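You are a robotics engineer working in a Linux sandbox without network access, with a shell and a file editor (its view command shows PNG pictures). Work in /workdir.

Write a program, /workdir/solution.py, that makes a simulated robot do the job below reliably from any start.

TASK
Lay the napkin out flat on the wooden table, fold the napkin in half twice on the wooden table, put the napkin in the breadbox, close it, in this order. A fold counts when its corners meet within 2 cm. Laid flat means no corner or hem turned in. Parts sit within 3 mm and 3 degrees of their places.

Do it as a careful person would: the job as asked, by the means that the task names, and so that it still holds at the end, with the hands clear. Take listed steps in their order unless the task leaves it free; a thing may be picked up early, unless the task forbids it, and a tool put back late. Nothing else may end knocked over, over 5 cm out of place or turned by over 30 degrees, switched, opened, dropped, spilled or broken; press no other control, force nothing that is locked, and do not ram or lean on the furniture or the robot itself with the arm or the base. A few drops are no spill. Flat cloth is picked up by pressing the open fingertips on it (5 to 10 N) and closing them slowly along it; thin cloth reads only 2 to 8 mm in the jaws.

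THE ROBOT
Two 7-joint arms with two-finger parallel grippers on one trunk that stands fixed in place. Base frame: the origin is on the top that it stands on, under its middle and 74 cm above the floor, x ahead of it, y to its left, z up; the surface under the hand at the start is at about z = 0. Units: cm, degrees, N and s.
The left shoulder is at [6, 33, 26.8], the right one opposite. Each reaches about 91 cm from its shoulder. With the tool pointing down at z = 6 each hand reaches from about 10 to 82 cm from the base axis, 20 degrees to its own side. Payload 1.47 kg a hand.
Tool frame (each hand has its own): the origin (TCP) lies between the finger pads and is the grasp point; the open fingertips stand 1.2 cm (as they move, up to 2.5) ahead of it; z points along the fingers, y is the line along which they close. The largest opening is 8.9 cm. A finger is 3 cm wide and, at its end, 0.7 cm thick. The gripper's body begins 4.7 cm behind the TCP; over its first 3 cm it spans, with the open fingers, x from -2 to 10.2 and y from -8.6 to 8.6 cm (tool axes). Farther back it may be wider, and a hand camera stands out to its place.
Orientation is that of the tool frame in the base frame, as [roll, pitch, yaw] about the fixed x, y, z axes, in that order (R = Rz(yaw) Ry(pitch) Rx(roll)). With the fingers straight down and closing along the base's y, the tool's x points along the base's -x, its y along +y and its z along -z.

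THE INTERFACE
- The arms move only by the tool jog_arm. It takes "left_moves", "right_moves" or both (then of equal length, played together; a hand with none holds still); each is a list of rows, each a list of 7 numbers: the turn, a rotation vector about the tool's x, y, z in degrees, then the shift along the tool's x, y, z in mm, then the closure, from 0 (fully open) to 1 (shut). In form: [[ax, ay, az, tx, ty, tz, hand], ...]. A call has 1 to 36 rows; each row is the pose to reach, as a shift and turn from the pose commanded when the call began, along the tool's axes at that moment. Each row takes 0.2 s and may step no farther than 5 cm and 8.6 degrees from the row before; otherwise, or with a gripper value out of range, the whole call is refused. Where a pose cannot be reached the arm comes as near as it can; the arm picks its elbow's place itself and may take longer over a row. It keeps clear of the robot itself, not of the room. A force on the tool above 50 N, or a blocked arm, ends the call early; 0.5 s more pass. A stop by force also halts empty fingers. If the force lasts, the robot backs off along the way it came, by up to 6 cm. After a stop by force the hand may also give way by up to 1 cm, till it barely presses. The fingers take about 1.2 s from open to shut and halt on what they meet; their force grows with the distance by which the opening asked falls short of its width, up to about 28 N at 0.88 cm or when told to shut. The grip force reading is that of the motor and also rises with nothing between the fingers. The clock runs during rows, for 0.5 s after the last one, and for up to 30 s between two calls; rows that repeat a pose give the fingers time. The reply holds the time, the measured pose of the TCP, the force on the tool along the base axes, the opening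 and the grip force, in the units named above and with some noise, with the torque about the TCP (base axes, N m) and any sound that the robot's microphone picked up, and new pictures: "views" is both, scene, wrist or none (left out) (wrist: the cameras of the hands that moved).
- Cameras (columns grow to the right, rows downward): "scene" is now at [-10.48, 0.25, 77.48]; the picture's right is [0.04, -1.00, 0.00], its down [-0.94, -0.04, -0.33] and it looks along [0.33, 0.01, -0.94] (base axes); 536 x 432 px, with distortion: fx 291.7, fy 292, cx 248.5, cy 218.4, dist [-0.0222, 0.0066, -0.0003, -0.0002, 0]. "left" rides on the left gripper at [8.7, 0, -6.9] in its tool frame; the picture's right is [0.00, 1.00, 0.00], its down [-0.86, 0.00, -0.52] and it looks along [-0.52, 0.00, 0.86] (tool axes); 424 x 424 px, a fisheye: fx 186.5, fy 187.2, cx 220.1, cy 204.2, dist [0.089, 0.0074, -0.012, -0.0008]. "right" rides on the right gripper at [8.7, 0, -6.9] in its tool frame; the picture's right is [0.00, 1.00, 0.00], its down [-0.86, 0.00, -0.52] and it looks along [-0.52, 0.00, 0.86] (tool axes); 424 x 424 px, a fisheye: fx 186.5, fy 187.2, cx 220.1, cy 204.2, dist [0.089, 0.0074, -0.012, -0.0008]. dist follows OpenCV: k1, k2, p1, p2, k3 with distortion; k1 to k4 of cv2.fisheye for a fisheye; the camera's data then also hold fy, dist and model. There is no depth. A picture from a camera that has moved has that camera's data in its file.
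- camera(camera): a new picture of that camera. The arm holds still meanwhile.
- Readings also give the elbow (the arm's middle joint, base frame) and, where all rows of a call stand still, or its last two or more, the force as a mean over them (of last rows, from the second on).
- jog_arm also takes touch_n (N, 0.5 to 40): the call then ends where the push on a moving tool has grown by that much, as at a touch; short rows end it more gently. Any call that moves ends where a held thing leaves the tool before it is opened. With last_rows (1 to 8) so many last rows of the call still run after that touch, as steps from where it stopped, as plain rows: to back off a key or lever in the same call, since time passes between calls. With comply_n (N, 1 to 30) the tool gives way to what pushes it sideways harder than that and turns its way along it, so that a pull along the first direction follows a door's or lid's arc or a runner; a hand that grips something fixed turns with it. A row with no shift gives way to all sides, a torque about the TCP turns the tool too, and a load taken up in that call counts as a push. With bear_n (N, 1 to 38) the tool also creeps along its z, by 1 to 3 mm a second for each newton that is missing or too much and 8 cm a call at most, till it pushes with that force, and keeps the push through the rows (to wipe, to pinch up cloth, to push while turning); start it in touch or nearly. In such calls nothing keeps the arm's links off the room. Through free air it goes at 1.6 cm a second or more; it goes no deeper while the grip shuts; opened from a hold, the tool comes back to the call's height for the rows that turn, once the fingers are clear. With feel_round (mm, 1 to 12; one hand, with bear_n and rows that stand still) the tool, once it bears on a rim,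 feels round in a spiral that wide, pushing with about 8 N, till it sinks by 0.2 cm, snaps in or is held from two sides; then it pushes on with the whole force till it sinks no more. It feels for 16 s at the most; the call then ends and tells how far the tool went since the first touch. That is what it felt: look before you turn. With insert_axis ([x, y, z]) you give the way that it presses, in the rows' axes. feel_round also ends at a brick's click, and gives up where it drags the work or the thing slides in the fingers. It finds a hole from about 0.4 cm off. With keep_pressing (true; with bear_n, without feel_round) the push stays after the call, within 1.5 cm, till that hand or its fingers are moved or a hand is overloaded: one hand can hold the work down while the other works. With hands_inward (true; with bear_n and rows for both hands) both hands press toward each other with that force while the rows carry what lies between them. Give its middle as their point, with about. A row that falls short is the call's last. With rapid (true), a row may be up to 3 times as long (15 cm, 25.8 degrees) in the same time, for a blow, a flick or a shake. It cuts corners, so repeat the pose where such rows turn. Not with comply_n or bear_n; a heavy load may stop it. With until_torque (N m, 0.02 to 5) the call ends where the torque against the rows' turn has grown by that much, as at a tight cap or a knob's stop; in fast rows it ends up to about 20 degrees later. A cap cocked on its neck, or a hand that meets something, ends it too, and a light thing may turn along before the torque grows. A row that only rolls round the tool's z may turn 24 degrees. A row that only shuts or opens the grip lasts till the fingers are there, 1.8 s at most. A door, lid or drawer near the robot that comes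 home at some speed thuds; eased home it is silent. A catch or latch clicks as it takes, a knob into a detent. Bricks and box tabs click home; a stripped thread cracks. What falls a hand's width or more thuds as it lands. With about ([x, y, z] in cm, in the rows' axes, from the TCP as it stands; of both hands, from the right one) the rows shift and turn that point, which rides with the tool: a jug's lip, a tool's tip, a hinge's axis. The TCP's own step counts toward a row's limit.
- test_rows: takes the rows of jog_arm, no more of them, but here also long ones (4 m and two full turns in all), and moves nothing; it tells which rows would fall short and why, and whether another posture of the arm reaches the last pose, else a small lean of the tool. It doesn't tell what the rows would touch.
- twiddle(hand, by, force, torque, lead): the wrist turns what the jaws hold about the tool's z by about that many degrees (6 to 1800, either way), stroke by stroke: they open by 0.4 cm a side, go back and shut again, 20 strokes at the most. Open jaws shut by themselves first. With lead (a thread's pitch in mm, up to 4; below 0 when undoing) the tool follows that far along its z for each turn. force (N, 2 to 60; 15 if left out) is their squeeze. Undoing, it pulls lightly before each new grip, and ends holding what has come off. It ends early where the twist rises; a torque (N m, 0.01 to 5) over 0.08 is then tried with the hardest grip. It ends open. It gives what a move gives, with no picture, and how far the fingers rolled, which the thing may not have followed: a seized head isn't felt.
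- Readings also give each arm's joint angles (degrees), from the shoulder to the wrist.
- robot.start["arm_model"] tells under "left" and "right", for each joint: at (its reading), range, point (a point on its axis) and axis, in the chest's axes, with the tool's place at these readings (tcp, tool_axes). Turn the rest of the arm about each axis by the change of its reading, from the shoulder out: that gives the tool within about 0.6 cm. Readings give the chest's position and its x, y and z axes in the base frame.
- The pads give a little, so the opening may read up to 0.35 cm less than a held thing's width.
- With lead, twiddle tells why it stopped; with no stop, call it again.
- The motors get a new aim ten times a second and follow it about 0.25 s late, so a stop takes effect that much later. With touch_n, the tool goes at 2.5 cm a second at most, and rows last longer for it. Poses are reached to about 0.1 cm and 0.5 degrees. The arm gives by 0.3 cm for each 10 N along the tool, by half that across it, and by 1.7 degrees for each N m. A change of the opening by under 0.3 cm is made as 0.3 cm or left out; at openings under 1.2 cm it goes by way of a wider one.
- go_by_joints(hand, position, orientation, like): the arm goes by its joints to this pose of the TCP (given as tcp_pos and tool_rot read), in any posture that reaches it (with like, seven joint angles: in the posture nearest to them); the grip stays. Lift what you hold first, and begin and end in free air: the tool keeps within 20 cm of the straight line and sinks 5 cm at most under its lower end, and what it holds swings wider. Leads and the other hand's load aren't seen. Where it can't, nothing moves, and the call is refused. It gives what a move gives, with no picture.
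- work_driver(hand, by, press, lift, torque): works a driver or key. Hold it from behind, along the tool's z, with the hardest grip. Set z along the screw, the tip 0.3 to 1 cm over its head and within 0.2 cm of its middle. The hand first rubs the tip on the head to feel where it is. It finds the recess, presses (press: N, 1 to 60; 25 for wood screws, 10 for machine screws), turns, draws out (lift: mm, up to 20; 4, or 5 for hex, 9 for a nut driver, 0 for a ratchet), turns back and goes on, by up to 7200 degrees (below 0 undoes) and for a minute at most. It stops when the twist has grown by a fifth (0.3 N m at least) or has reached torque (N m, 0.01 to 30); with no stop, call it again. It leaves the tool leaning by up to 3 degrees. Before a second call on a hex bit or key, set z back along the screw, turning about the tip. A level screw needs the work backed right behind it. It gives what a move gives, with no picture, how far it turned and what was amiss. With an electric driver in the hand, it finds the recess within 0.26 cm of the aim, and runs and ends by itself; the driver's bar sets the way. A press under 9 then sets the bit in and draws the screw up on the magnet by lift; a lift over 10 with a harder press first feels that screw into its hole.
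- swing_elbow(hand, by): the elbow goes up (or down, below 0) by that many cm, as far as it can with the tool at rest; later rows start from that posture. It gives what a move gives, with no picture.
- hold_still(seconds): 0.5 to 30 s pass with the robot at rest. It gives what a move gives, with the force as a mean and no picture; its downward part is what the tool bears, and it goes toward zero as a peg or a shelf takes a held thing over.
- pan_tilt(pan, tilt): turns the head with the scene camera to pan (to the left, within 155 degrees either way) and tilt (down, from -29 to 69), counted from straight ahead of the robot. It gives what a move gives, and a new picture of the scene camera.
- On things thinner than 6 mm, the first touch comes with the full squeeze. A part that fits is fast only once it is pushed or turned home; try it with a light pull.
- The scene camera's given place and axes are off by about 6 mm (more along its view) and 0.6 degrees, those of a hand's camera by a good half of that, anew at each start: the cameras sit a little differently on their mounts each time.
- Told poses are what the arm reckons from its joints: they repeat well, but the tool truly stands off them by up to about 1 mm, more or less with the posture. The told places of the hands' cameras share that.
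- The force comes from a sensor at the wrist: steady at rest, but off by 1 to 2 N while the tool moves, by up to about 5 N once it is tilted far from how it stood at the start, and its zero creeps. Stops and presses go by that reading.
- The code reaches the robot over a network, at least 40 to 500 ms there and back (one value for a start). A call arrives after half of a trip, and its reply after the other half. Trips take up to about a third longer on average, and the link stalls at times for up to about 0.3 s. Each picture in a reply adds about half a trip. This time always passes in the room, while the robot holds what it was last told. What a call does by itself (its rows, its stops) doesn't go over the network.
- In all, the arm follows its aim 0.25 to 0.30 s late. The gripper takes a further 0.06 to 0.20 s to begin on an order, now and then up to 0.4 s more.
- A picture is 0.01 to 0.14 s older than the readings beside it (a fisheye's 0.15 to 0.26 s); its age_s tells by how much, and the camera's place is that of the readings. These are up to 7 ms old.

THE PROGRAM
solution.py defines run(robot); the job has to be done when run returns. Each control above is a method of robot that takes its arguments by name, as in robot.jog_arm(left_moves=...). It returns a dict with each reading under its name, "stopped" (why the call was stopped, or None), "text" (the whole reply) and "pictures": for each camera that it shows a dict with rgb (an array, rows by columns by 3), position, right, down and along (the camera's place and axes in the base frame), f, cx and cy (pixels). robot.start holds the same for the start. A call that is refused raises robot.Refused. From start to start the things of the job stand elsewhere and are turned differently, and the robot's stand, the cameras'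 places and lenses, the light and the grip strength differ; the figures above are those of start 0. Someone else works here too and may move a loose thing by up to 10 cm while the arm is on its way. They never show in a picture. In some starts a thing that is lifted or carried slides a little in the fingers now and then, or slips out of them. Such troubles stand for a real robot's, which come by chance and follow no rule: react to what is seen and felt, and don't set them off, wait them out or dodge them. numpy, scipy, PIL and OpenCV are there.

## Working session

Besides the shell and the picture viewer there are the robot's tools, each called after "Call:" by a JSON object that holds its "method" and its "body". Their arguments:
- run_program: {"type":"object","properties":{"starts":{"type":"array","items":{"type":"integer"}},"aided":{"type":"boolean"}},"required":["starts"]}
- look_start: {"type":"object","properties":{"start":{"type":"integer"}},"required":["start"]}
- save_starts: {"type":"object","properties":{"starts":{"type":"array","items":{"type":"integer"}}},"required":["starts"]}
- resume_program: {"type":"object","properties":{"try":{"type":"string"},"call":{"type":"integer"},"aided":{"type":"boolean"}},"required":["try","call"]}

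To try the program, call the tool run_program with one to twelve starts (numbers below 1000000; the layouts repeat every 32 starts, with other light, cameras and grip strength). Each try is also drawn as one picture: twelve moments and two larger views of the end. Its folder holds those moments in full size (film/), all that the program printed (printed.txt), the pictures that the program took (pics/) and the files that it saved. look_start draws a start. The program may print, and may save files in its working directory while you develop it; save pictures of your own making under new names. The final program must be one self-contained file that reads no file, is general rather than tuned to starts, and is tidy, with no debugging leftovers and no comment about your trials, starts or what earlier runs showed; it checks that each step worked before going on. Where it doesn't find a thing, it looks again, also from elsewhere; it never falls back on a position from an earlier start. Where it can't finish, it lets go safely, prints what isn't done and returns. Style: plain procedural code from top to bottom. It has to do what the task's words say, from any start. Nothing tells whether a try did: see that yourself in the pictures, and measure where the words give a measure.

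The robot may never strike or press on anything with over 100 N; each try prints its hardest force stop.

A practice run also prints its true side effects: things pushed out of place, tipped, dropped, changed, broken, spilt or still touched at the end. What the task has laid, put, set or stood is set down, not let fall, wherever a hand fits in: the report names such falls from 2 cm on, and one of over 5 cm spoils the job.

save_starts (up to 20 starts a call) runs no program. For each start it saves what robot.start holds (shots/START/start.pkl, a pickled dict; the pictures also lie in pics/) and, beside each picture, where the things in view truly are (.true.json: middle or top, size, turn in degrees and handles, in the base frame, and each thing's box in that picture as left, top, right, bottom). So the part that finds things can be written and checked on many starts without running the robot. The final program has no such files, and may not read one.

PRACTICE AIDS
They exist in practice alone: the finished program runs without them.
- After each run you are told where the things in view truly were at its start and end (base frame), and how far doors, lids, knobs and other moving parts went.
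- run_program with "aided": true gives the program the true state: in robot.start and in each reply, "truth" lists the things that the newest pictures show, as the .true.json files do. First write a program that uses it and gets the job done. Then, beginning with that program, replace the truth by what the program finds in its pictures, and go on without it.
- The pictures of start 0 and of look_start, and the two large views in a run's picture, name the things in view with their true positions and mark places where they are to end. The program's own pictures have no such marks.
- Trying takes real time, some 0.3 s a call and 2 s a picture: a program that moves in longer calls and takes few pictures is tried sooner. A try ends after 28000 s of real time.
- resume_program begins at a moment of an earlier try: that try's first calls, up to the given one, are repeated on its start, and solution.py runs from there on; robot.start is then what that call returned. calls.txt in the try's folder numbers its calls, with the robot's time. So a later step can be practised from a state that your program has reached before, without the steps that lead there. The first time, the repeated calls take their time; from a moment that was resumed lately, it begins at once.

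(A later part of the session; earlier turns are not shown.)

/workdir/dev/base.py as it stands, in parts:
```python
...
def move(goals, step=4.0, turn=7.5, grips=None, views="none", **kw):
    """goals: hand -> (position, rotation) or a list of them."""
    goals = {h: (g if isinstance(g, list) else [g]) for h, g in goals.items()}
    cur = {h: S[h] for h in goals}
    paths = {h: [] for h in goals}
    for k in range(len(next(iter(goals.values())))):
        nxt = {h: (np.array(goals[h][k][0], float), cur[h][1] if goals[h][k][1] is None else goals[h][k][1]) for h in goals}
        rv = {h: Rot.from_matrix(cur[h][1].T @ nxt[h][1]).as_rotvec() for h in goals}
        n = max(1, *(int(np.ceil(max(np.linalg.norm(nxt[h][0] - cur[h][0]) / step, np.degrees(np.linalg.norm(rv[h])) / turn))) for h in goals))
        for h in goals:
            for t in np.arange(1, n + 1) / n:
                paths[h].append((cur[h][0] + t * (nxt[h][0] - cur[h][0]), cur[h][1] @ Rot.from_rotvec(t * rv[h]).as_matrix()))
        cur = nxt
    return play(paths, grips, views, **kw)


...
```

View /workdir/pics/a.png

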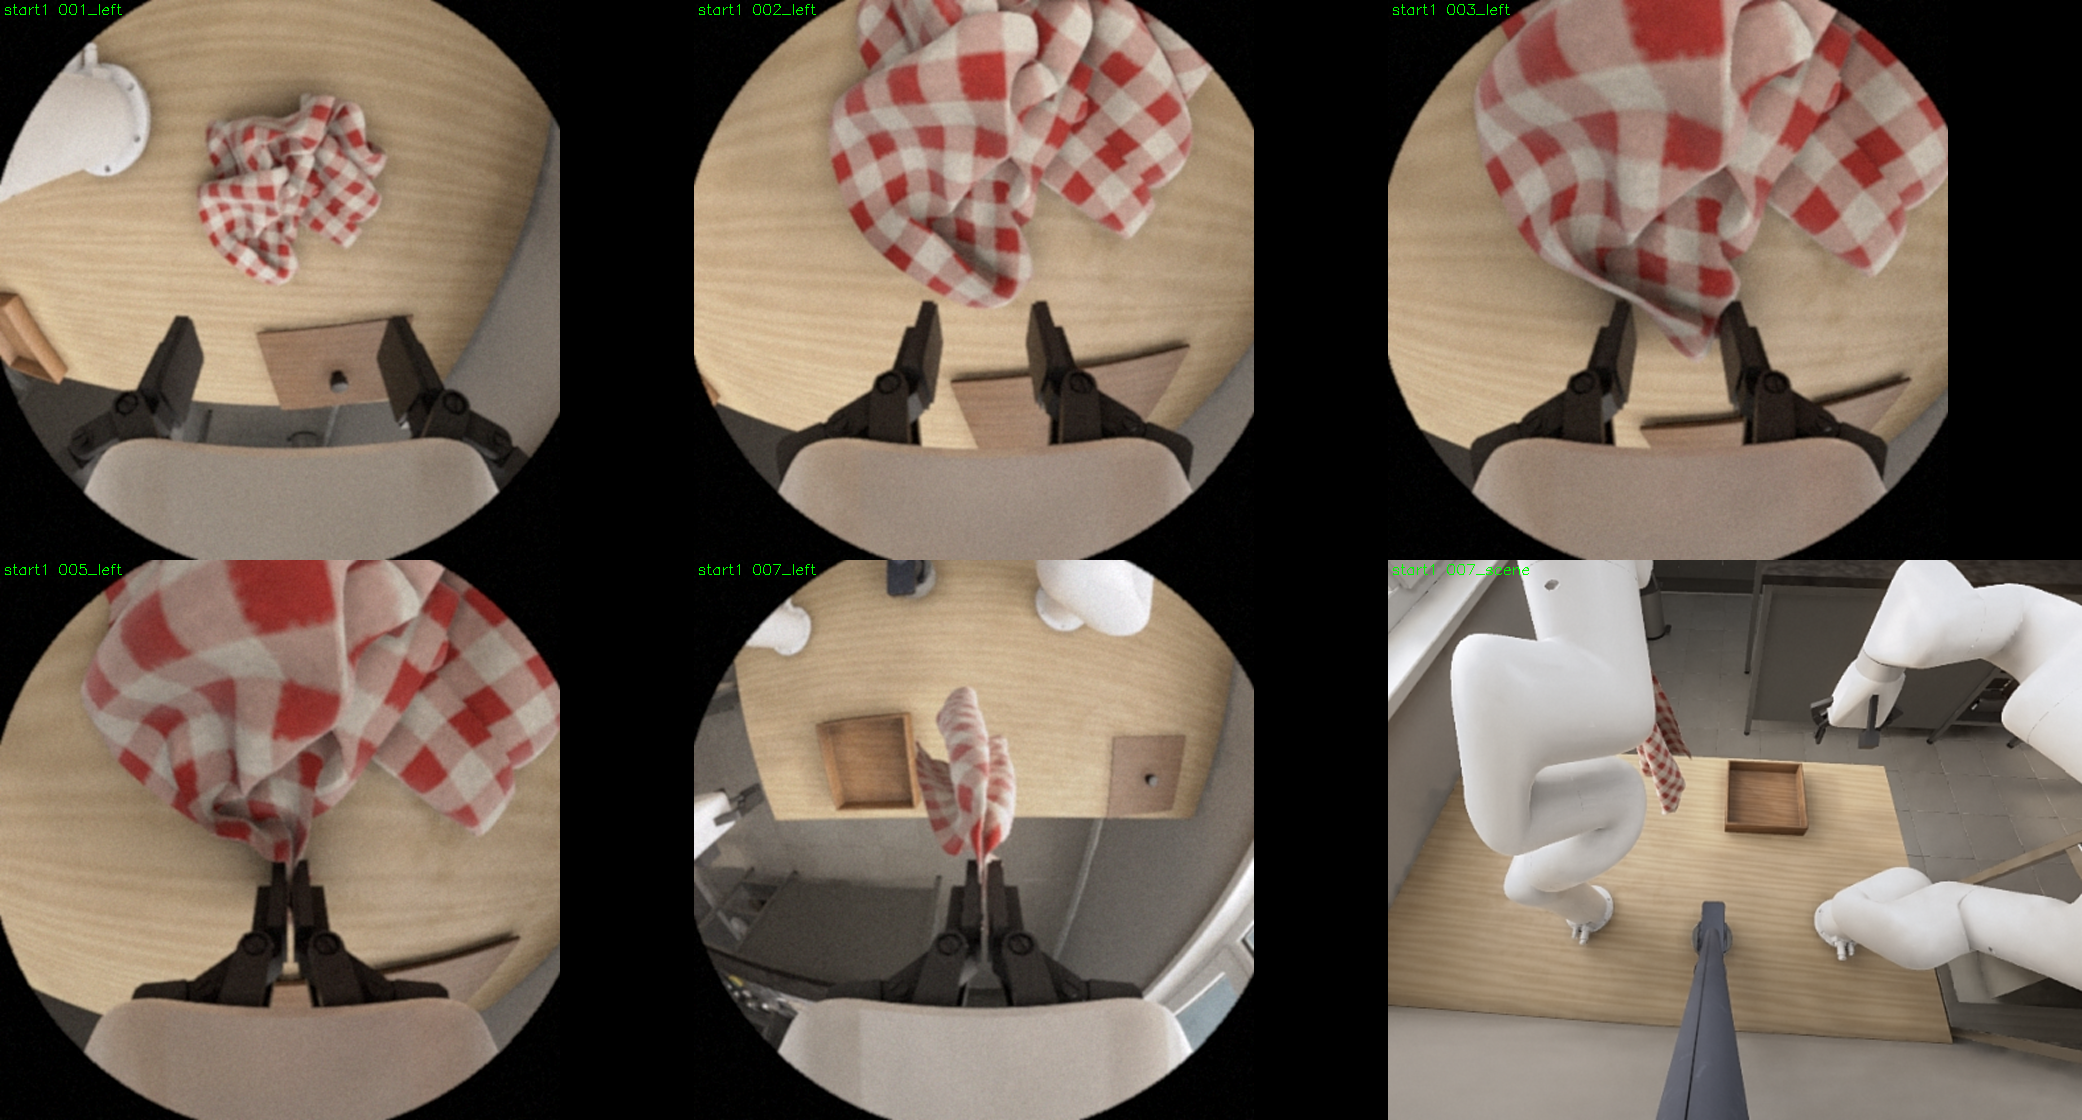

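```bash
cd /workdir/dev; cat > vis.py <<'EOF'
def project(pic, pts):
    d = np.asarray(pts, float) - pic["position"]
    x, y, z = d @ pic["right"], d @ pic["down"], d @ pic["along"]
    k = pic["dist"]
    if pic["model"] == "fisheye":
        r = np.hypot(x, y) + 1e-9
        th = np.arctan2(r, z)
        s = th * (1 + k[0] * th**2 + k[1] * th**4 + k[2] * th**6 + k[3] * th**8) / r
        a, b, ok = x * s, y * s, th < 1.12
    else:
        zz = np.maximum(z, 1e-3)
        x, y = x / zz, y / zz
        r2 = np.minimum(x * x + y * y, 4.0)
        s = 1 + k[0] * r2 + k[1] * r2**2 + k[4] * r2**3
        a = x * s + 2 * k[2] * x * y + k[3] * (r2 + 2 * x * x)
        b = y * s + k[2] * (r2 + 2 * y * y) + 2 * k[3] * x * y
        ok = z > 1
    u, v = pic["f"] * a + pic["cx"], pic["fy"] * b + pic["cy"]
    h, w = pic["rgb"].shape[:2]
    return u, v, ok & (u > 1) & (u < w - 2) & (v > 1) & (v < h - 2)


def ortho(pic, x0, x1, y0, y1, z=0.1, res=0.2):
    X, Y = np.meshgrid(np.arange(x1, x0, -res), np.arange(y1, y0, -res), indexing="ij")
    u, v, ok = project(pic, np.stack([X, Y, np.full_like(X, z)], -1))
    im = cv2.remap(pic["rgb"], u.astype(np.float32), v.astype(np.float32), cv2.INTER_LINEAR)
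    im[~ok] = 0
    return im, ok
EOF
cat > tools.py <<'EOF'
import json,pickle,glob,os
exec(open('/workdir/dev/base.py').read()); exec(open('/workdir/dev/vis.py').read())
def load(f):
    f=f.replace('.png','').replace('.json','')
    p=json.load(open(f+'.json'))
    for k in('position','right','down','along','dist'): p[k]=np.array(p[k],float)
    p['rgb']=cv2.imread(f+'.png')[...,::-1].copy(); return p
def save(f,im): cv2.imwrite(f,np.ascontiguousarray(im[...,::-1]) if im.ndim==3 else im)
def grid(ims,cols):
    H=max(a.shape[0] for a in ims);W=max(a.shape[1] for a in ims)
    ims=[np.pad(a,((0,H-a.shape[0]+2),(0,W-a.shape[1]+2),(0,0))) for a in ims]
    while len(ims)%cols: ims.append(np.zeros_like(ims[0]))
    return np.vstack([np.hstack(ims[i:i+cols]) for i in range(0,len(ims),cols)])
EOF
python3 - <<'EOF'
exec(open('/workdir/dev/tools.py').read())
ims=[]
for i in [3,8,17,18,22,27]:
    p=load(f'/workdir/shots/{i}/pics/000_left')
    im,ok=ortho(p,-5,62,25,90)
    f=cv2.GaussianBlur(im.astype(np.float32),(0,0),1.0)+2
    L=np.log(f)
    a=L[...,0]-L[...,1]; b=L[...,1]-L[...,2]
    g=lambda x,lo,hi: np.repeat(np.clip((x-lo)/(hi-lo)*255,0,255).astype(np.uint8)[...,None],3,2)
    ims+= [im,g(a,0,1),g(b,-0.1,0.5)]
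save('/workdir/pics/a.png',grid(ims,6))
for i in range(32):
    s=pickle.load(open(f'/workdir/shots/{i}/start.pkl','rb'))
    p=s['pictures']['left'];q=s['pictures']['scene']
    print(i,p['rgb'].shape,p['f'],p['cx'],p['cy'],np.round(p['position']-s['left_tcp_pos'],2),p['along'].round(3),q['position'],q['f'],s['left_joint angles'][-1],s['right_joint angles'][-1])
EOF
```

```text
0 (424, 424, 3) 186.5 220.1 204.2 [-8.57  0.08  6.85] [ 0.516  0.    -0.857] [-10.48   0.25  77.48] 291.7 145.7 -128.7
1 (424, 424, 3) 186.5 220.1 204.2 [-8.76 -0.05  6.88] [ 0.518 -0.002 -0.856] [-9.64  0.36 78.12] 226.9 143.3 -136.3
2 (424, 424, 3) 186.5 220.1 204.2 [-8.61 -0.03  6.94] [ 0.514 -0.002 -0.858] [-10.38   0.2   77.55] 245.2 154.4 -133.1
3 (424, 424, 3) 186.5 220.1 204.2 [-8.75  0.    6.88] [ 0.517  0.001 -0.856] [-10.08   1.09  77.82] 218.2 91.8 -137.0
4 (424, 424, 3) 186.5 220.1 204.2 [-8.6   0.04  6.87] [ 0.519  0.001 -0.855] [-1.019e+01  3.000e-02  7.768e+01] 230.1 157.4 -134.8
5 (424, 424, 3) 186.5 220.1 204.2 [-8.62 -0.11  6.87] [ 0.518  0.001 -0.855] [-10.37  -0.38  77.56] 275.2 153.2 -129.8
6 (424, 424, 3) 186.5 220.1 204.2 [-8.56 -0.01  6.89] [ 0.517 -0.001 -0.856] [-10.5    0.73  77.49] 264.0 140.7 -137.3
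7 (424, 424, 3) 186.5 220.1 204.2 [-8.74 -0.08  6.86] [ 0.518  0.    -0.856] [-9.93  0.42 77.88] 277.5 144.4 -139.4
8 (424, 424, 3) 186.5 220.1 204.2 [-8.72  0.06  6.86] [ 0.518 -0.    -0.855] [-10.19   0.6   77.69] 288.6 109.4 -138.2
9 (424, 424, 3) 186.5 220.1 204.2 [-8.63  0.03  6.85] [ 0.516  0.    -0.857] [-10.16  -0.28  77.64] 239.4 152.3 -132.6
10 (424, 424, 3) 186.5 220.1 204.2 [-8.59 -0.06  6.91] [ 0.517 -0.    -0.856] [-9.88  0.42 77.92] 247.3 153.4 -133.3
11 (424, 424, 3) 186.5 220.1 204.2 [-8.65  0.11  6.84] [ 0.516 -0.    -0.856] [-10.07   0.24  77.77] 281.0 142.1 -137.3
12 (424, 424, 3) 186.5 220.1 204.2 [-8.6  -0.03  6.91] [ 0.515 -0.002 -0.857] [-10.07   0.64  77.61] 263.1 144.6 -136.6
13 (424, 424, 3) 186.5 220.1 204.2 [-8.75  0.1   6.88] [ 0.518 -0.002 -0.856] [-9.82  0.38 77.97] 246.4 151.4 -137.9
14 (424, 424, 3) 186.5 220.1 204.2 [-8.62 -0.11  6.84] [ 0.516  0.001 -0.857] [-10.39  -0.35  77.55] 236.6 140.4 -137.5
15 (424, 424, 3) 186.5 220.1 204.2 [-8.61 -0.05  6.88] [ 0.518 -0.001 -0.855] [-9.95  0.16 77.85] 256.2 142.0 -137.8
16 (424, 424, 3) 186.5 220.1 204.2 [-8.76 -0.06  6.87] [ 0.518  0.001 -0.855] [-10.44   0.61  77.52] 250.3 145.2 -133.6
17 (424, 424, 3) 186.5 220.1 204.2 [-8.75  0.06  6.9 ] [ 0.516  0.002 -0.857] [-10.09   0.84  77.8 ] 230.4 142.4 -128.3
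18 (424, 424, 3) 186.5 220.1 204.2 [-8.75  0.09  6.89] [ 0.517 -0.002 -0.856] [-10.32   0.77  77.63] 254.6 143.2 -131.6
19 (424, 424, 3) 186.5 220.1 204.2 [-8.77  0.03  6.89] [ 0.517 -0.002 -0.856] [-9.99 -0.48 77.84] 232.9 143.3 -130.4
20 (424, 424, 3) 186.5 220.1 204.2 [-8.6  -0.01  6.87] [ 0.52  -0.002 -0.854] [-9.83  0.64 77.97] 255.5 156.5 -128.7
21 (424, 424, 3) 186.5 220.1 204.2 [-8.56 -0.09  6.89] [ 0.516  0.002 -0.856] [-9.53 -0.39 78.21] 255.5 147.3 -128.9
22 (424, 424, 3) 186.5 220.1 204.2 [-8.58 -0.04  6.89] [ 0.517  0.    -0.856] [-10.26   0.76  77.66] 279.7 144.5 -135.4
23 (424, 424, 3) 186.5 220.1 204.2 [-8.7  -0.1   6.83] [ 0.519 -0.001 -0.855] [-9.53  0.15 78.21] 251.7 155.1 -136.8
24 (424, 424, 3) 186.5 220.1 204.2 [-8.74 -0.07  6.9 ] [ 0.514 -0.003 -0.858] [-10.02   0.31  77.81] 273.1 144.3 -137.7
25 (424, 424, 3) 186.5 220.1 204.2 [-8.69  0.11  6.89] [ 0.515  0.001 -0.857] [-10.    -0.35  77.83] 232.3 155.8 -137.2
26 (424, 424, 3) 186.5 220.1 204.2 [-8.61 -0.09  6.89] [ 0.518 -0.002 -0.856] [-10.25   0.12  77.64] 271.5 142.5 -128.8
27 (424, 424, 3) 186.5 220.1 204.2 [-8.77 -0.08  6.88] [ 0.516  0.001 -0.856] [-10.1    0.19  77.75] 295.9 109.0 -128.4
28 (424, 424, 3) 186.5 220.1 204.2 [-8.72  0.1   6.85] [ 0.518  0.002 -0.856] [-1.018e+01  1.000e-02  7.768e+01] 225.0 106.6 -129.3
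29 (424, 424, 3) 186.5 220.1 204.2 [-8.68  0.08  6.91] [ 0.518  0.    -0.856] [-10.4   -0.31  77.53] 225.1 147.7 -136.6
30 (424, 424, 3) 186.5 220.1 204.2 [-8.58 -0.07  6.88] [ 0.516 -0.    -0.856] [-10.27  -0.51  77.64] 254.0 151.0 -138.4
31 (424, 424, 3) 186.5 220.1 204.2 [-8.58 -0.04  6.9 ] [ 0.516 -0.001 -0.856] [-10.2    0.    77.67] 249.1 154.2 -137.9
```

View /workdir/pics/a.png

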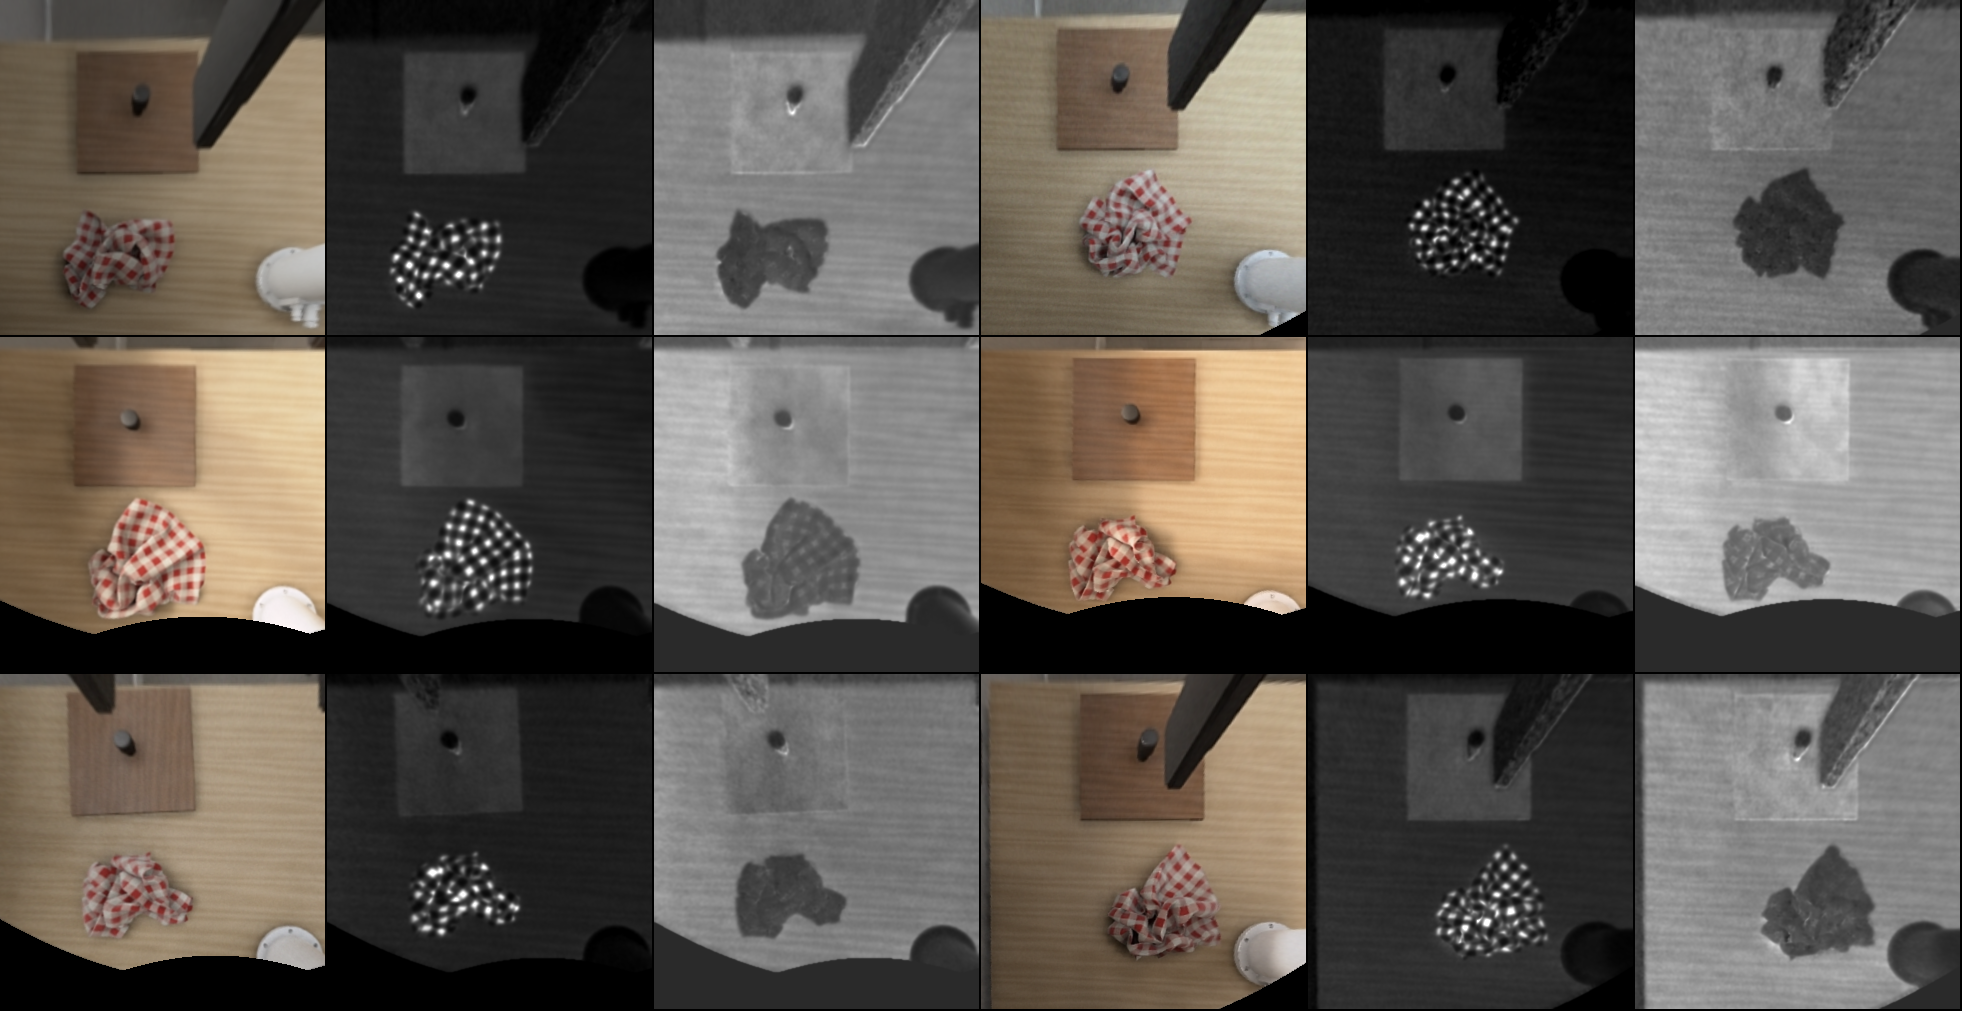

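```bash
cd /workdir/dev; cat > base.py <<'EOF'
import time
import numpy as np
import cv2
from scipy.spatial.transform import Rotation as Rot

S = {}
HANDS = ("left", "right")
BASE = {"left": np.array([6.0, 33.0]), "right": np.array([6.0, -33.0])}


def unit(deg):
    return np.array([np.cos(np.radians(deg)), np.sin(np.radians(deg))])


def angle(v):
    return float(np.degrees(np.arctan2(v[1], v[0])))


def wrap(a, period=360.0):
    return (a + period / 2) % period - period / 2


def rotation(pose):
    """pose = [x, y, z, cam, tx, ty]: cam is the bearing of the hand's camera from the fingers, (tx, ty) the lean of the hand's top in degrees."""
    lean = Rot.from_rotvec([-pose[5], pose[4], 0.0], degrees=True)
    return (lean * Rot.from_euler("z", pose[3], degrees=True)).as_matrix() @ np.diag([1.0, -1.0, -1.0])


def P(xy, z, cam, lean=(0.0, 0.0)):
    return np.array([xy[0], xy[1], z, cam, lean[0], lean[1]], float)


def twist(h, xy, cam):
    return wrap(cam - angle(np.asarray(xy[:2]) - BASE[h]))


def note(r):
    S["last"] = r
    for h in HANDS:
        if h + "_tcp_pos" in r:
            p = np.array(r[h + "_tcp_pos"], float)
            R = Rot.from_euler("xyz", r[h + "_tool_rot"], degrees=True).as_matrix()
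            up = -R[:, 2]
            lean = up[:2] / (np.linalg.norm(up[:2]) + 1e-9) * np.degrees(np.arccos(np.clip(up[2], -1, 1)))
            cam = angle(Rot.from_rotvec([lean[1], -lean[0], 0.0], degrees=True).apply(R[:, 0]))
            tw = twist(h, p, cam)
            roll = r[h + "_joint angles"][6] * (1 if h == "left" else -1)
            S[h] = P(p, p[2], cam + wrap(tw - roll) + roll - wrap(cam - angle(p[:2] - BASE[h])) - 0, lean)
            S[h][3] = angle(p[:2] - BASE[h]) + roll + wrap(tw - roll)
    if "truth" in r:
        tr = r["truth"]
        for t in (tr["things"] if isinstance(tr, dict) else tr):
            S.setdefault("truth", {})[t["name"]] = t
    return r


def begin(robot):
    S["robot"] = robot
    note(robot.start)
    S["grip"] = {h: float(np.clip(1 - robot.start[h + "_grip_width"] / 8.9, 0, 1)) if robot.start[h + "_grip_force"] < 10 else 1.0 for h in HANDS}


def rows_for(h, poses, grips):
    p0, R0 = S[h][:3], rotation(S[h])
    return [[*map(float, Rot.from_matrix(R0.T @ rotation(q)).as_rotvec(degrees=True)), *map(float, R0.T @ (q[:3] - p0) * 10), float(g)] for q, g in zip(poses, grips)]


def play(paths, grips=None, views="none", **kw):
    n = len(next(iter(paths.values())))
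    grips = grips or {}
    for i in range(0, n, 36):
        args = {}
        for h, poses in paths.items():
            g = np.broadcast_to(grips.get(h, S["grip"][h]), n)[i:i + 36]
            args[h + "_moves"] = rows_for(h, poses[i:i + 36], g)
            S["grip"][h] = float(g[-1])
        r = note(S["robot"].jog_arm(**args, views=views if i + 36 >= n else "none", **kw))
        if r["stopped"]:
            if "touch_n" not in kw:
                print("   stopped:", r["stopped"])
            break
    for h in paths:
        e = np.linalg.norm(S[h][:3] - paths[h][-1][:3])
        if e > 0.6 and not r["stopped"]:
            print("   SHORT", h, e, paths[h][-1].round(1), S[h].round(1), [l for l in r["text"].split("\n") if not l.startswith(("left_", "right_", "chest", "head", "time"))])
    return r


def route(goals, step=4.0, turn=7.5):
    goals = {h: (g if isinstance(g, list) else [g]) for h, g in goals.items()}
    cur = {h: S[h] for h in goals}
    paths = {h: [] for h in goals}
    for k in range(max(len(g) for g in goals.values())):
        nxt = {h: g[min(k, len(g) - 1)].copy() for h, g in goals.items()}
        n = 1
        for h, q in nxt.items():
            q[3] = angle(q[:2] - BASE[h]) + twist(h, q, q[3])
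            d = q - cur[h]
            n = max(n, int(np.ceil(max(np.linalg.norm(d[:3]) / step, np.linalg.norm(d[3:]) / turn))))
        for h in goals:
            paths[h] += [cur[h] + (nxt[h] - cur[h]) * t for t in np.arange(1, n + 1) / n]
        cur = nxt
    return paths


def move(goals, step=4.0, turn=7.5, **kw):
    return play(route(goals, step, turn), **kw)


def shifted(h, dx=0.0, dy=0.0, dz=0.0):
    return S[h] + [dx, dy, dz, 0, 0, 0]


def closure(width):
    return 1 - width / 8.9


def show(tag, *hands):
    r = S["last"]
    print(f"[{tag}] t={r.get('time_s')} real={time.time() - S.setdefault('t0', time.time()):.0f}")
    for h in hands:
        print("    ", h, S[h].round(1), *(f"{k}={r.get(h + '_' + k)}" for k in ("force", "grip_width", "joint angles")))


def nap():
    t = S.get("truth", {}).get("napkin")
    print("     napkin", t and {k: v for k, v in t.items() if k not in ("name", "box", "corners")})
    return t


def snap(cam):
    return note(S["robot"].camera(camera=cam))["pictures"][cam]
EOF
cat > e2.py <<'EOF'
def pinch(targets, width=4.0):
    move({h: P(xy, 7, cam) for h, (xy, cam) in targets.items()}, grips={h: closure(width) for h in targets}, views="wrist")
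    for h in targets:
        move({h: shifted(h, dz=-3.7)})
        move({h: shifted(h, dz=-2)}, step=1, touch_n=5)
        show("touch", h)
    play({h: [shifted(h, dz=-0.1)] * 8 for h in targets}, grips={h: np.linspace(closure(width), 1, 8) for h in targets}, views="wrist")
    show("pinch", *targets)


def release(h, width=5.0):
    play({h: [S[h]] * 2}, grips={h: closure(width)})


def run(robot):
    begin(robot)
    show("start", *HANDS)
    t = nap()
    box = S["truth"]["breadbox"]["centre"]
    yb = box[1] + 12
    c = np.array(t["centre"])
    move({"left": P(c[:2] + [6, 0], 20, 150), "right": P([34, -12], 25, -60)}, views="wrist")
    show("over", *HANDS); t = nap()
    k = np.array(t["own_corners"][2][:2]); k2 = np.array(t["own_corners"][1][:2])
    tgt = (c[:2] + (k + k2) / 2 * 2) / 3
    pinch({"left": (tgt, 150)})
    move({"left": [shifted("left", dz=25), P([34, 40], 46, 110), P([36, yb + 6], 46, 90), P([36, yb + 6], 46, 90)], "right": P([36, yb - 12], 25, -90)}, views="both")
    show("lifted", *HANDS); t = nap()
    note(robot.hold_still(seconds=2))
    snap("right"); t = nap()
    low = min(k[2] for k in t["own_corners"])
    z = 46 - low
    move({"left": [P([36, yb + 5], z + 1, 90), P([36, yb + 25], z - 14, 90), P([36, yb + 30], z - 16, 90)]}, step=2.5)
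    snap("right"); show("laid", *HANDS); t = nap()
    ks = np.array(t["own_corners"]); A = ks[np.argmin(ks[:, 1])]
    pinch({"right": (A[:2] + [0, 2], -90)})
    release("left")
    move({"right": [shifted("right", dz=10), P([36, yb + 12], 48, -90), P([36, yb + 30], 48, -90)], "left": [shifted("left", dy=10, dz=5), P([36, yb + 50], 25, 90)]}, views="both")
    show("lifted", *HANDS); t = nap()
    note(robot.hold_still(seconds=2))
    snap("left"); t = nap()
    low = min(k[2] for k in t["own_corners"])
    z = 48 - low
    move({"right": [P([36, yb + 34], z + 1, -90), P([36, yb + 10], z - 20, -90), P([36, yb + 4], z - 23, -90)], "left": [S["left"], P([36, yb + 40], 22, 90)]}, step=2.5, views="both")
    show("laid", *HANDS); t = nap()
    for h, cam, pts in (("left", 90, [(x, 33) for x in range(32, 14, -1)]), ("left", 0, [(x, 33) for x in range(32, 14, -1)]), ("right", -90, [(22, y) for y in range(10, 44, 2)])):
        rows = rows_for(h, [P(p, 2.5, cam) for p in pts], [S["grip"][h]] * len(pts))
        print(h, cam, robot.test_rows(**{h + "_moves": rows})["text"])
EOF
cat base.py vis.py e2.py > ../solution.py
```

```text
(no output)
```

Call:
{"method": "run_program", "body": {"starts": [0,5,8,17], "aided": true}}

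```text
start 0: the program ran to its end; ended at 51 s after 22 calls; force stops 0; side effects: napkin is still touched; picture: runs/005_start0/film.png
truly, at the start (base frame, cm): napkin middle [7.6, 58.5, 1.8], its own corners [[5.6, 62.8, 0.1], [13.8, 66.0, 1.2], [14.9, 55.0, 0.4], [-1.5, 51.3, 0.1]], 27% lying open; wooden table top [15.3, 16.0, 0.0], turned -90.0 degrees; breadbox inside top [38.3, -14.0, 0.6], turned 90.0 degrees; breadbox lid middle [39.3, 58.0, 2.1], turned 90.0 degrees; breadbox middle [38.3, -14.0, 2.5], turned 90.0 degrees
truly, at the end (base frame, cm): napkin middle [36.4, 13.8, 24.2], its own corners [[36.2, 10.1, 14.0], [41.8, 15.9, 2.6], [36.5, 15.4, 19.2], [35.8, 9.8, 47.2]], 14% lying open; wooden table top [15.3, 16.0, 0.0], turned -90.0 degrees; breadbox inside top [38.3, -14.0, 0.6], turned 90.0 degrees; breadbox lid middle [39.3, 58.0, 2.1], turned 90.0 degrees
0. ] force=[-0.3, 0.3, -0.9] grip_width=5.01 joint angles=[-39.8, -27.6, 11.4, 138.8, 5.6, 68.5, 58.4]
     right [ 35.8  11.5  47.7 -90.   -0.1   0.4] force=[0.1, 0.0, -0.2] grip_width=0.17 joint angles=[49.1, 34.1, 23.0, 26.2, -15.1, 121.3, 150.6]
     napkin {'centre': [36.5, 14.4, 24.4], 'top_z': 47.8, 'own_corners': [[34.8, 10.3, 13.9], [43.1, 16.4, 3.0], [36.8, 15.6, 19.7], [35.8, 9.5, 47.3]], 'lies_open': 0.14}
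     napkin {'centre': [36.4, 13.8, 24.4], 'top_z': 47.9, 'own_corners': [[36.3, 9.8, 14.1], [41.6, 16.3, 2.8], [36.5, 15.1, 19.4], [35.8, 9.5, 47.3]], 'lies_open': 0.14}
   SHORT right 27.18566534039584 [ 36.    2.   22.2 -90.    0.    0. ] [ 35.8  11.7  47.6 -90.1  -0.1   0.4] ['right hand out of reach, approached as far as the arm can: row 1 (row 1: the arm is stretched; short by 2.1 cm and 0.0 degrees)', "left joints allow a turn about the tool's z of: [310.0, -180.0]", "right joints allow a turn about the tool's z of: [30.0, -330.0]"]
   SHORT left 10.436670925156164 [36. 38. 22. 90.  0.  0.] [36.1 48.  25.  90.1  0.1  0. ] ['right hand out of reach, approached as far as the arm can: row 1 (row 1: the arm is stretched; short by 2.1 cm and 0.0 degrees)', "left joints allow a turn about the tool's z of: [310.0, -180.0]", "right joints allow a turn about the tool's z of: [30.0, -330.0]"]
[laid] t=50.0 real=271
     left [36.1 48.  25.  90.1  0.1  0. ] force=[-0.4, 0.1, -0.9] grip_width=5.01 joint angles=[-39.8, -27.6, 11.5, 138.8, 5.6, 68.5, 58.5]
     right [ 35.8  11.7  47.6 -90.1  -0.1   0.4] force=[0.0, 0.1, -0.4] grip_width=0.17 joint angles=[50.3, 35.4, 21.8, 23.9, -15.1, 122.1, 150.4]
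     napkin {'centre': [36.5, 14.0, 24.2], 'top_z': 47.7, 'own_corners': [[36.2, 10.1, 14.0], [41.9, 16.3, 2.7], [36.9, 15.3, 19.2], [35.8, 9.8, 47.2]], 'lies_open': 0.14}
left 90 left hand would fall short: row 10, 11, 12, 13, 14, 15, 16, 17, 18 (row 10: joint 4 at its end (1 is at the shoulder); short by 1.0 cm and 0.0 degrees; no clear posture reaches the last pose from here)
left 0 left hand would fall short: row 10, 11, 12, 13, 14, 15, 16, 17, 18 (row 10: joint 4 at its end (1 is at the shoulder); short by 1.0 cm and 0.0 degrees; no clear posture reaches the last pose from here)
right -90 right hand would fall short: row 11, 12, 13, 14, 15, 16, 17 (row 11: the arm would meet the other arm; short by 0.9 cm and 0.0 degrees; no clear posture reaches the last pose from here; it does with the tool turned by [30.0, 0.0, 0.0] degrees about the base axes)

start 5: the program ran to its end; ended at 49 s after 22 calls; force stops 0; side effects: napkin is still touched; picture: runs/005_start5/film.png
truly, at the start (base frame, cm): napkin middle [9.7, 52.8, 1.9], its own corners [[7.3, 55.7, 0.1], [13.7, 60.5, 0.5], [23.7, 47.2, 0.1], [2.5, 43.6, 0.1]], 29% lying open; wooden table top [15.3, 11.0, 0.0], turned -90.0 degrees; breadbox inside top [38.3, -19.0, 0.6], turned 90.0 degrees; breadbox lid middle [41.5, 59.4, 2.1], turned 0.0 degrees; breadbox middle [38.3, -19.0, 2.5], turned 90.0 degrees
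truly, at the end (base frame, cm): napkin middle [35.7, 15.3, 25.9], its own corners [[36.0, 11.8, 46.6], [38.7, 16.3, 15.7], [35.9, 19.7, 4.6], [37.2, 12.6, 35.0]], 8% lying open; wooden table top [15.3, 11.0, 0.0], turned -90.0 degrees; breadbox inside top [38.3, -19.0, 0.6], turned 90.0 degrees; breadbox lid middle [41.5, 59.4, 2.1], turned 0.0 degrees
gles=[-18.6, -31.2, 0.2, 141.9, 0.1, 69.6, 71.5]
     right [ 36.1  11.2  47.9 -89.8   0.1   0. ] force=[-0.2, -0.1, -0.3] grip_width=0.24 joint angles=[48.2, 36.8, 30.0, 21.4, -21.0, 123.8, 150.9]
     napkin {'centre': [35.7, 16.7, 26.9], 'top_z': 46.9, 'own_corners': [[36.1, 11.4, 46.9], [38.3, 18.3, 16.0], [34.4, 26.2, 9.7], [37.3, 10.5, 34.8]], 'lies_open': 0.08}
     napkin {'centre': [35.8, 14.7, 26.4], 'top_z': 46.9, 'own_corners': [[36.1, 11.4, 46.9], [38.9, 15.4, 15.9], [36.7, 19.4, 6.3], [37.4, 11.0, 35.3]], 'lies_open': 0.08}
   SHORT right 32.4056800576689 [ 36.   -3.   18.7 -90.    0.    0. ] [ 36.   11.7  47.6 -89.9   0.1  -0.1] ['right hand out of reach, approached as far as the arm can: row 1 (row 1: the arm is stretched; short by 2.0 cm and 0.0 degrees)', "left joints allow a turn about the tool's z of: [320.0, -180.0]", "right joints allow a turn about the tool's z of: [30.0, -330.0]"]
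   SHORT left 10.404061706852763 [36. 33. 22. 90.  0.  0.] [36.  43.  25.  90.   0.3  0.1] ['right hand out of reach, approached as far as the arm can: row 1 (row 1: the arm is stretched; short by 2.0 cm and 0.0 degrees)', "left joints allow a turn about the tool's z of: [320.0, -180.0]", "right joints allow a turn about the tool's z of: [30.0, -330.0]"]
[laid] t=48.8 real=258
     left [36.  43.  25.  90.   0.3  0.1] force=[-0.1, 0.1, 0.2] grip_width=4.96 joint angles=[-18.6, -31.2, 0.2, 141.9, 0.1, 69.6, 71.5]
     right [ 36.   11.7  47.6 -89.9   0.1  -0.1] force=[0.2, -0.2, -0.1] grip_width=0.24 joint angles=[49.0, 37.7, 30.1, 20.4, -21.5, 123.8, 151.1]
     napkin {'centre': [35.6, 15.1, 26.1], 'top_z': 46.6, 'own_corners': [[36.0, 11.8, 46.6], [38.8, 16.0, 15.6], [35.7, 20.0, 5.5], [37.3, 11.8, 35.0]], 'lies_open': 0.08}
left 90 left hand would fall short: row 10, 11, 12, 13, 14, 15, 16, 17, 18 (row 10: joint 4 at its end (1 is at the shoulder); short by 1.0 cm and 0.0 degrees; no clear posture reaches the last pose from here)
left 0 left hand would fall short: row 10, 11, 12, 13, 14, 15, 16, 17, 18 (row 10: joint 4 at its end (1 is at the shoulder); short by 1.0 cm and 0.0 degrees; no clear posture reaches the last pose from here; it does with the tool turned by [0.0, 30.0, 0.0] degrees about the base axes)
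right -90 right hand would fall short: row 15, 16, 17 (row 15: the arm is stretched; short by 0.3 cm and 0.0 degrees; no clear posture reaches the last pose from here; it does with the tool turned by [30.0, 0.0, 0.0] degrees about the base axes)

start 8: the program ran to its end; ended at 51 s after 22 calls; force stops 0; side effects: napkin is still touched; picture: runs/005_start8/film.png
truly, at the start (base frame, cm): napkin middle [15.6, 60.9, 1.7], its own corners [[13.1, 63.4, 0.1], [19.9, 69.5, 0.8], [25.3, 55.9, 0.1], [6.4, 52.1, 0.1]], 29% lying open; wooden table top [20.3, 21.0, 0.0], turned -90.0 degrees; breadbox inside top [43.3, -9.0, 0.6], turned 90.0 degrees; breadbox lid middle [44.3, 63.0, 2.1], turned 90.0 degrees; breadbox middle [43.3, -9.0, 2.5], turned 90.0 degrees
truly, at the end (base frame, cm): napkin middle [36.5, 17.4, 27.1], its own corners [[36.0, 13.8, 44.1], [36.5, 11.4, 12.2], [42.3, 16.1, 11.0], [38.3, 12.8, 40.0]], 8% lying open; wooden table top [20.3, 21.0, 0.0], turned -90.0 degrees; breadbox inside top [43.3, -9.0, 0.6], turned 90.0 degrees; breadbox lid middle [44.3, 63.0, 2.1], turned 90.0 degrees
0.0]"]
[lifted] t=45.4 real=246
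     left [36.  53.  25.  89.9 -0.1 -0.1] force=[-0.2, 0.1, -0.2] grip_width=5.0 joint angles=[-45.1, -22.5, 10.0, 135.2, 4.2, 67.0, 52.5]
     right [ 36.1  14.7  44.8 -89.9   0.1   0. ] force=[-0.3, -0.1, -0.2] grip_width=0.24 joint angles=[50.9, 40.1, 27.9, 22.3, -20.2, 119.6, 152.6]
     napkin {'centre': [36.4, 16.5, 27.2], 'top_z': 44.2, 'own_corners': [[36.1, 13.6, 44.2], [35.0, 9.1, 12.8], [41.9, 14.3, 11.2], [38.3, 12.5, 40.4]], 'lies_open': 0.08}
     napkin {'centre': [36.6, 17.3, 27.2], 'top_z': 44.2, 'own_corners': [[36.1, 13.6, 44.2], [36.1, 11.4, 12.2], [42.3, 15.7, 11.1], [38.4, 12.5, 40.1]], 'lies_open': 0.08}
   SHORT right 31.703357866320722 [ 36.    7.   13.9 -90.    0.    0. ] [ 36.   15.   44.6 -90.    0.1   0. ] ['right hand out of reach, approached as far as the arm can: row 1 (row 1: the arm is stretched; short by 2.1 cm and 0.0 degrees)', "left joints allow a turn about the tool's z of: [290.0, -150.0]", "right joints allow a turn about the tool's z of: [20.0, -330.0]"]
   SHORT left 10.42507074316525 [36. 43. 22. 90.  0.  0.] [36.  53.  25.  89.9 -0.1 -0.1] ['right hand out of reach, approached as far as the arm can: row 1 (row 1: the arm is stretched; short by 2.1 cm and 0.0 degrees)', "left joints allow a turn about the tool's z of: [290.0, -150.0]", "right joints allow a turn about the tool's z of: [20.0, -330.0]"]
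[laid] t=49.9 real=275
     left [36.  53.  25.  89.9 -0.1 -0.1] force=[-0.3, -0.2, -0.1] grip_width=5.0 joint angles=[-45.1, -22.5, 10.0, 135.1, 4.1, 67.0, 52.4]
     right [ 36.   15.   44.6 -90.    0.1   0. ] force=[-0.3, -0.1, -0.1] grip_width=0.24 joint angles=[51.1, 40.1, 27.8, 22.5, -20.0, 119.2, 152.9]
     napkin {'centre': [36.5, 17.6, 27.0], 'top_z': 44.0, 'own_corners': [[36.0, 13.8, 44.0], [36.2, 11.8, 12.1], [42.4, 16.1, 11.0], [38.2, 12.7, 39.9]], 'lies_open': 0.08}
left 90 left hand would fall short: row 10, 11, 12, 13, 14, 15, 16, 17, 18 (row 10: joint 4 at its end (1 is at the shoulder); short by 0.9 cm and 0.0 degrees; no clear posture reaches the last pose from here)
left 0 left hand would fall short: row 10, 11, 12, 13, 14, 15, 16, 17, 18 (row 10: joint 4 at its end (1 is at the shoulder); short by 1.0 cm and 0.0 degrees; no clear posture reaches the last pose from here)
right -90 right hand would fall short: row 11, 12, 13, 14, 15, 16, 17 (row 11: the arm would meet the other arm; short by 2.0 cm and 0.0 degrees; no clear posture reaches the last pose from here)

start 17: the program ran to its end; ended at 51 s after 22 calls; force stops 0; side effects: none; picture: runs/005_start17/film.png
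truly, at the start (base frame, cm): napkin middle [15.2, 62.5, 1.7], its own corners [[12.2, 64.9, 0.6], [14.7, 71.1, 1.9], [27.1, 61.2, 0.1], [9.8, 50.0, 0.1]], 33% lying open; wooden table top [20.3, 21.0, 0.0], turned -90.0 degrees; breadbox inside top [43.3, -9.0, 0.6], turned 90.0 degrees; breadbox lid middle [44.3, 63.0, 2.1], turned 90.0 degrees; breadbox middle [43.3, -9.0, 2.5], turned 90.0 degrees
truly, at the end (base frame, cm): napkin middle [15.2, 63.0, 1.4], its own corners [[12.2, 65.1, 0.4], [14.1, 71.5, 2.2], [27.7, 62.6, 0.1], [10.0, 49.9, 0.1]], 33% lying open; wooden table top [20.3, 21.0, 0.0], turned -90.0 degrees; breadbox inside top [43.3, -9.0, 0.6], turned 90.0 degrees; breadbox lid middle [44.3, 63.0, 2.1], turned 90.0 degrees
.4]
     right [ 34.3  15.8  44.9 -89.4   0.1  -0.2] force=[-0.1, 0.1, 0.2] grip_width=0.0 joint angles=[53.7, 39.1, 23.1, 23.3, -16.2, 118.8, 153.4]
     napkin {'centre': [15.2, 63.0, 1.4], 'top_z': 5.2, 'own_corners': [[12.2, 65.1, 0.4], [14.1, 71.5, 2.2], [27.7, 62.6, 0.1], [10.0, 49.9, 0.1]], 'lies_open': 0.33}
     napkin {'centre': [15.2, 63.0, 1.4], 'top_z': 5.2, 'own_corners': [[12.2, 65.1, 0.4], [14.1, 71.5, 2.2], [27.7, 62.6, 0.1], [10.0, 49.9, 0.1]], 'lies_open': 0.33}
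   SHORT right 21.895383074977246 [ 36.    7.   24.9 -90.    0.    0. ] [ 34.3  15.9  44.8 -89.3   0.1  -0.2] ['right hand out of reach, approached as far as the arm can: row 1 (row 1: the arm is stretched; short by 2.3 cm and 0.0 degrees)', "left joints allow a turn about the tool's z of: [290.0, -150.0]", "right joints allow a turn about the tool's z of: [20.0, -330.0]", 'hardest press of base, trunk or arm so far: 42 N', 'stops so far: 1']
   SHORT left 10.365717534256852 [36. 43. 22. 90.  0.  0.] [36.  52.9 24.9 89.9 -0.  -0.2] ['right hand out of reach, approached as far as the arm can: row 1 (row 1: the arm is stretched; short by 2.3 cm and 0.0 degrees)', "left joints allow a turn about the tool's z of: [290.0, -150.0]", "right joints allow a turn about the tool's z of: [20.0, -330.0]", 'hardest press of base, trunk or arm so far: 42 N', 'stops so far: 1']
[laid] t=50.0 real=146
     left [36.  52.9 24.9 89.9 -0.  -0.2] force=[-0.2, 0.2, 0.2] grip_width=4.95 joint angles=[-24.4, -22.3, -8.1, 135.1, -3.5, 66.9, 59.5]
     right [ 34.3  15.9  44.8 -89.3   0.1  -0.2] force=[-0.3, -0.2, 0.0] grip_width=0.0 joint angles=[53.9, 39.1, 22.9, 23.3, -16.1, 118.7, 153.4]
     napkin {'centre': [15.2, 63.0, 1.4], 'top_z': 5.2, 'own_corners': [[12.2, 65.1, 0.4], [14.1, 71.5, 2.2], [27.7, 62.6, 0.1], [10.0, 49.9, 0.1]], 'lies_open': 0.33}
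left 90 left hand would fall short: row 10, 11, 12, 13, 14, 15, 16, 17, 18 (row 10: joint 4 at its end (1 is at the shoulder); short by 1.0 cm and 0.0 degrees; no clear posture reaches the last pose from here)
left 0 left hand would fall short: row 10, 11, 12, 13, 14, 15, 16, 17, 18 (row 10: joint 4 at its end (1 is at the shoulder); short by 1.0 cm and 0.0 degrees; no clear posture reaches the last pose from here)
right -90 right hand would fall short: row 16, 17 (row 16: the arm is stretched; short by 2.2 cm and 0.0 degrees; no clear posture reaches the last pose from here; it does with the tool turned by [30.0, 0.0, 0.0] degrees about the base axes)
```

```bash
ls /workdir/runs
```

```text
002_start1
004_start1
005_start0
005_start17
005_start5
005_start8
```

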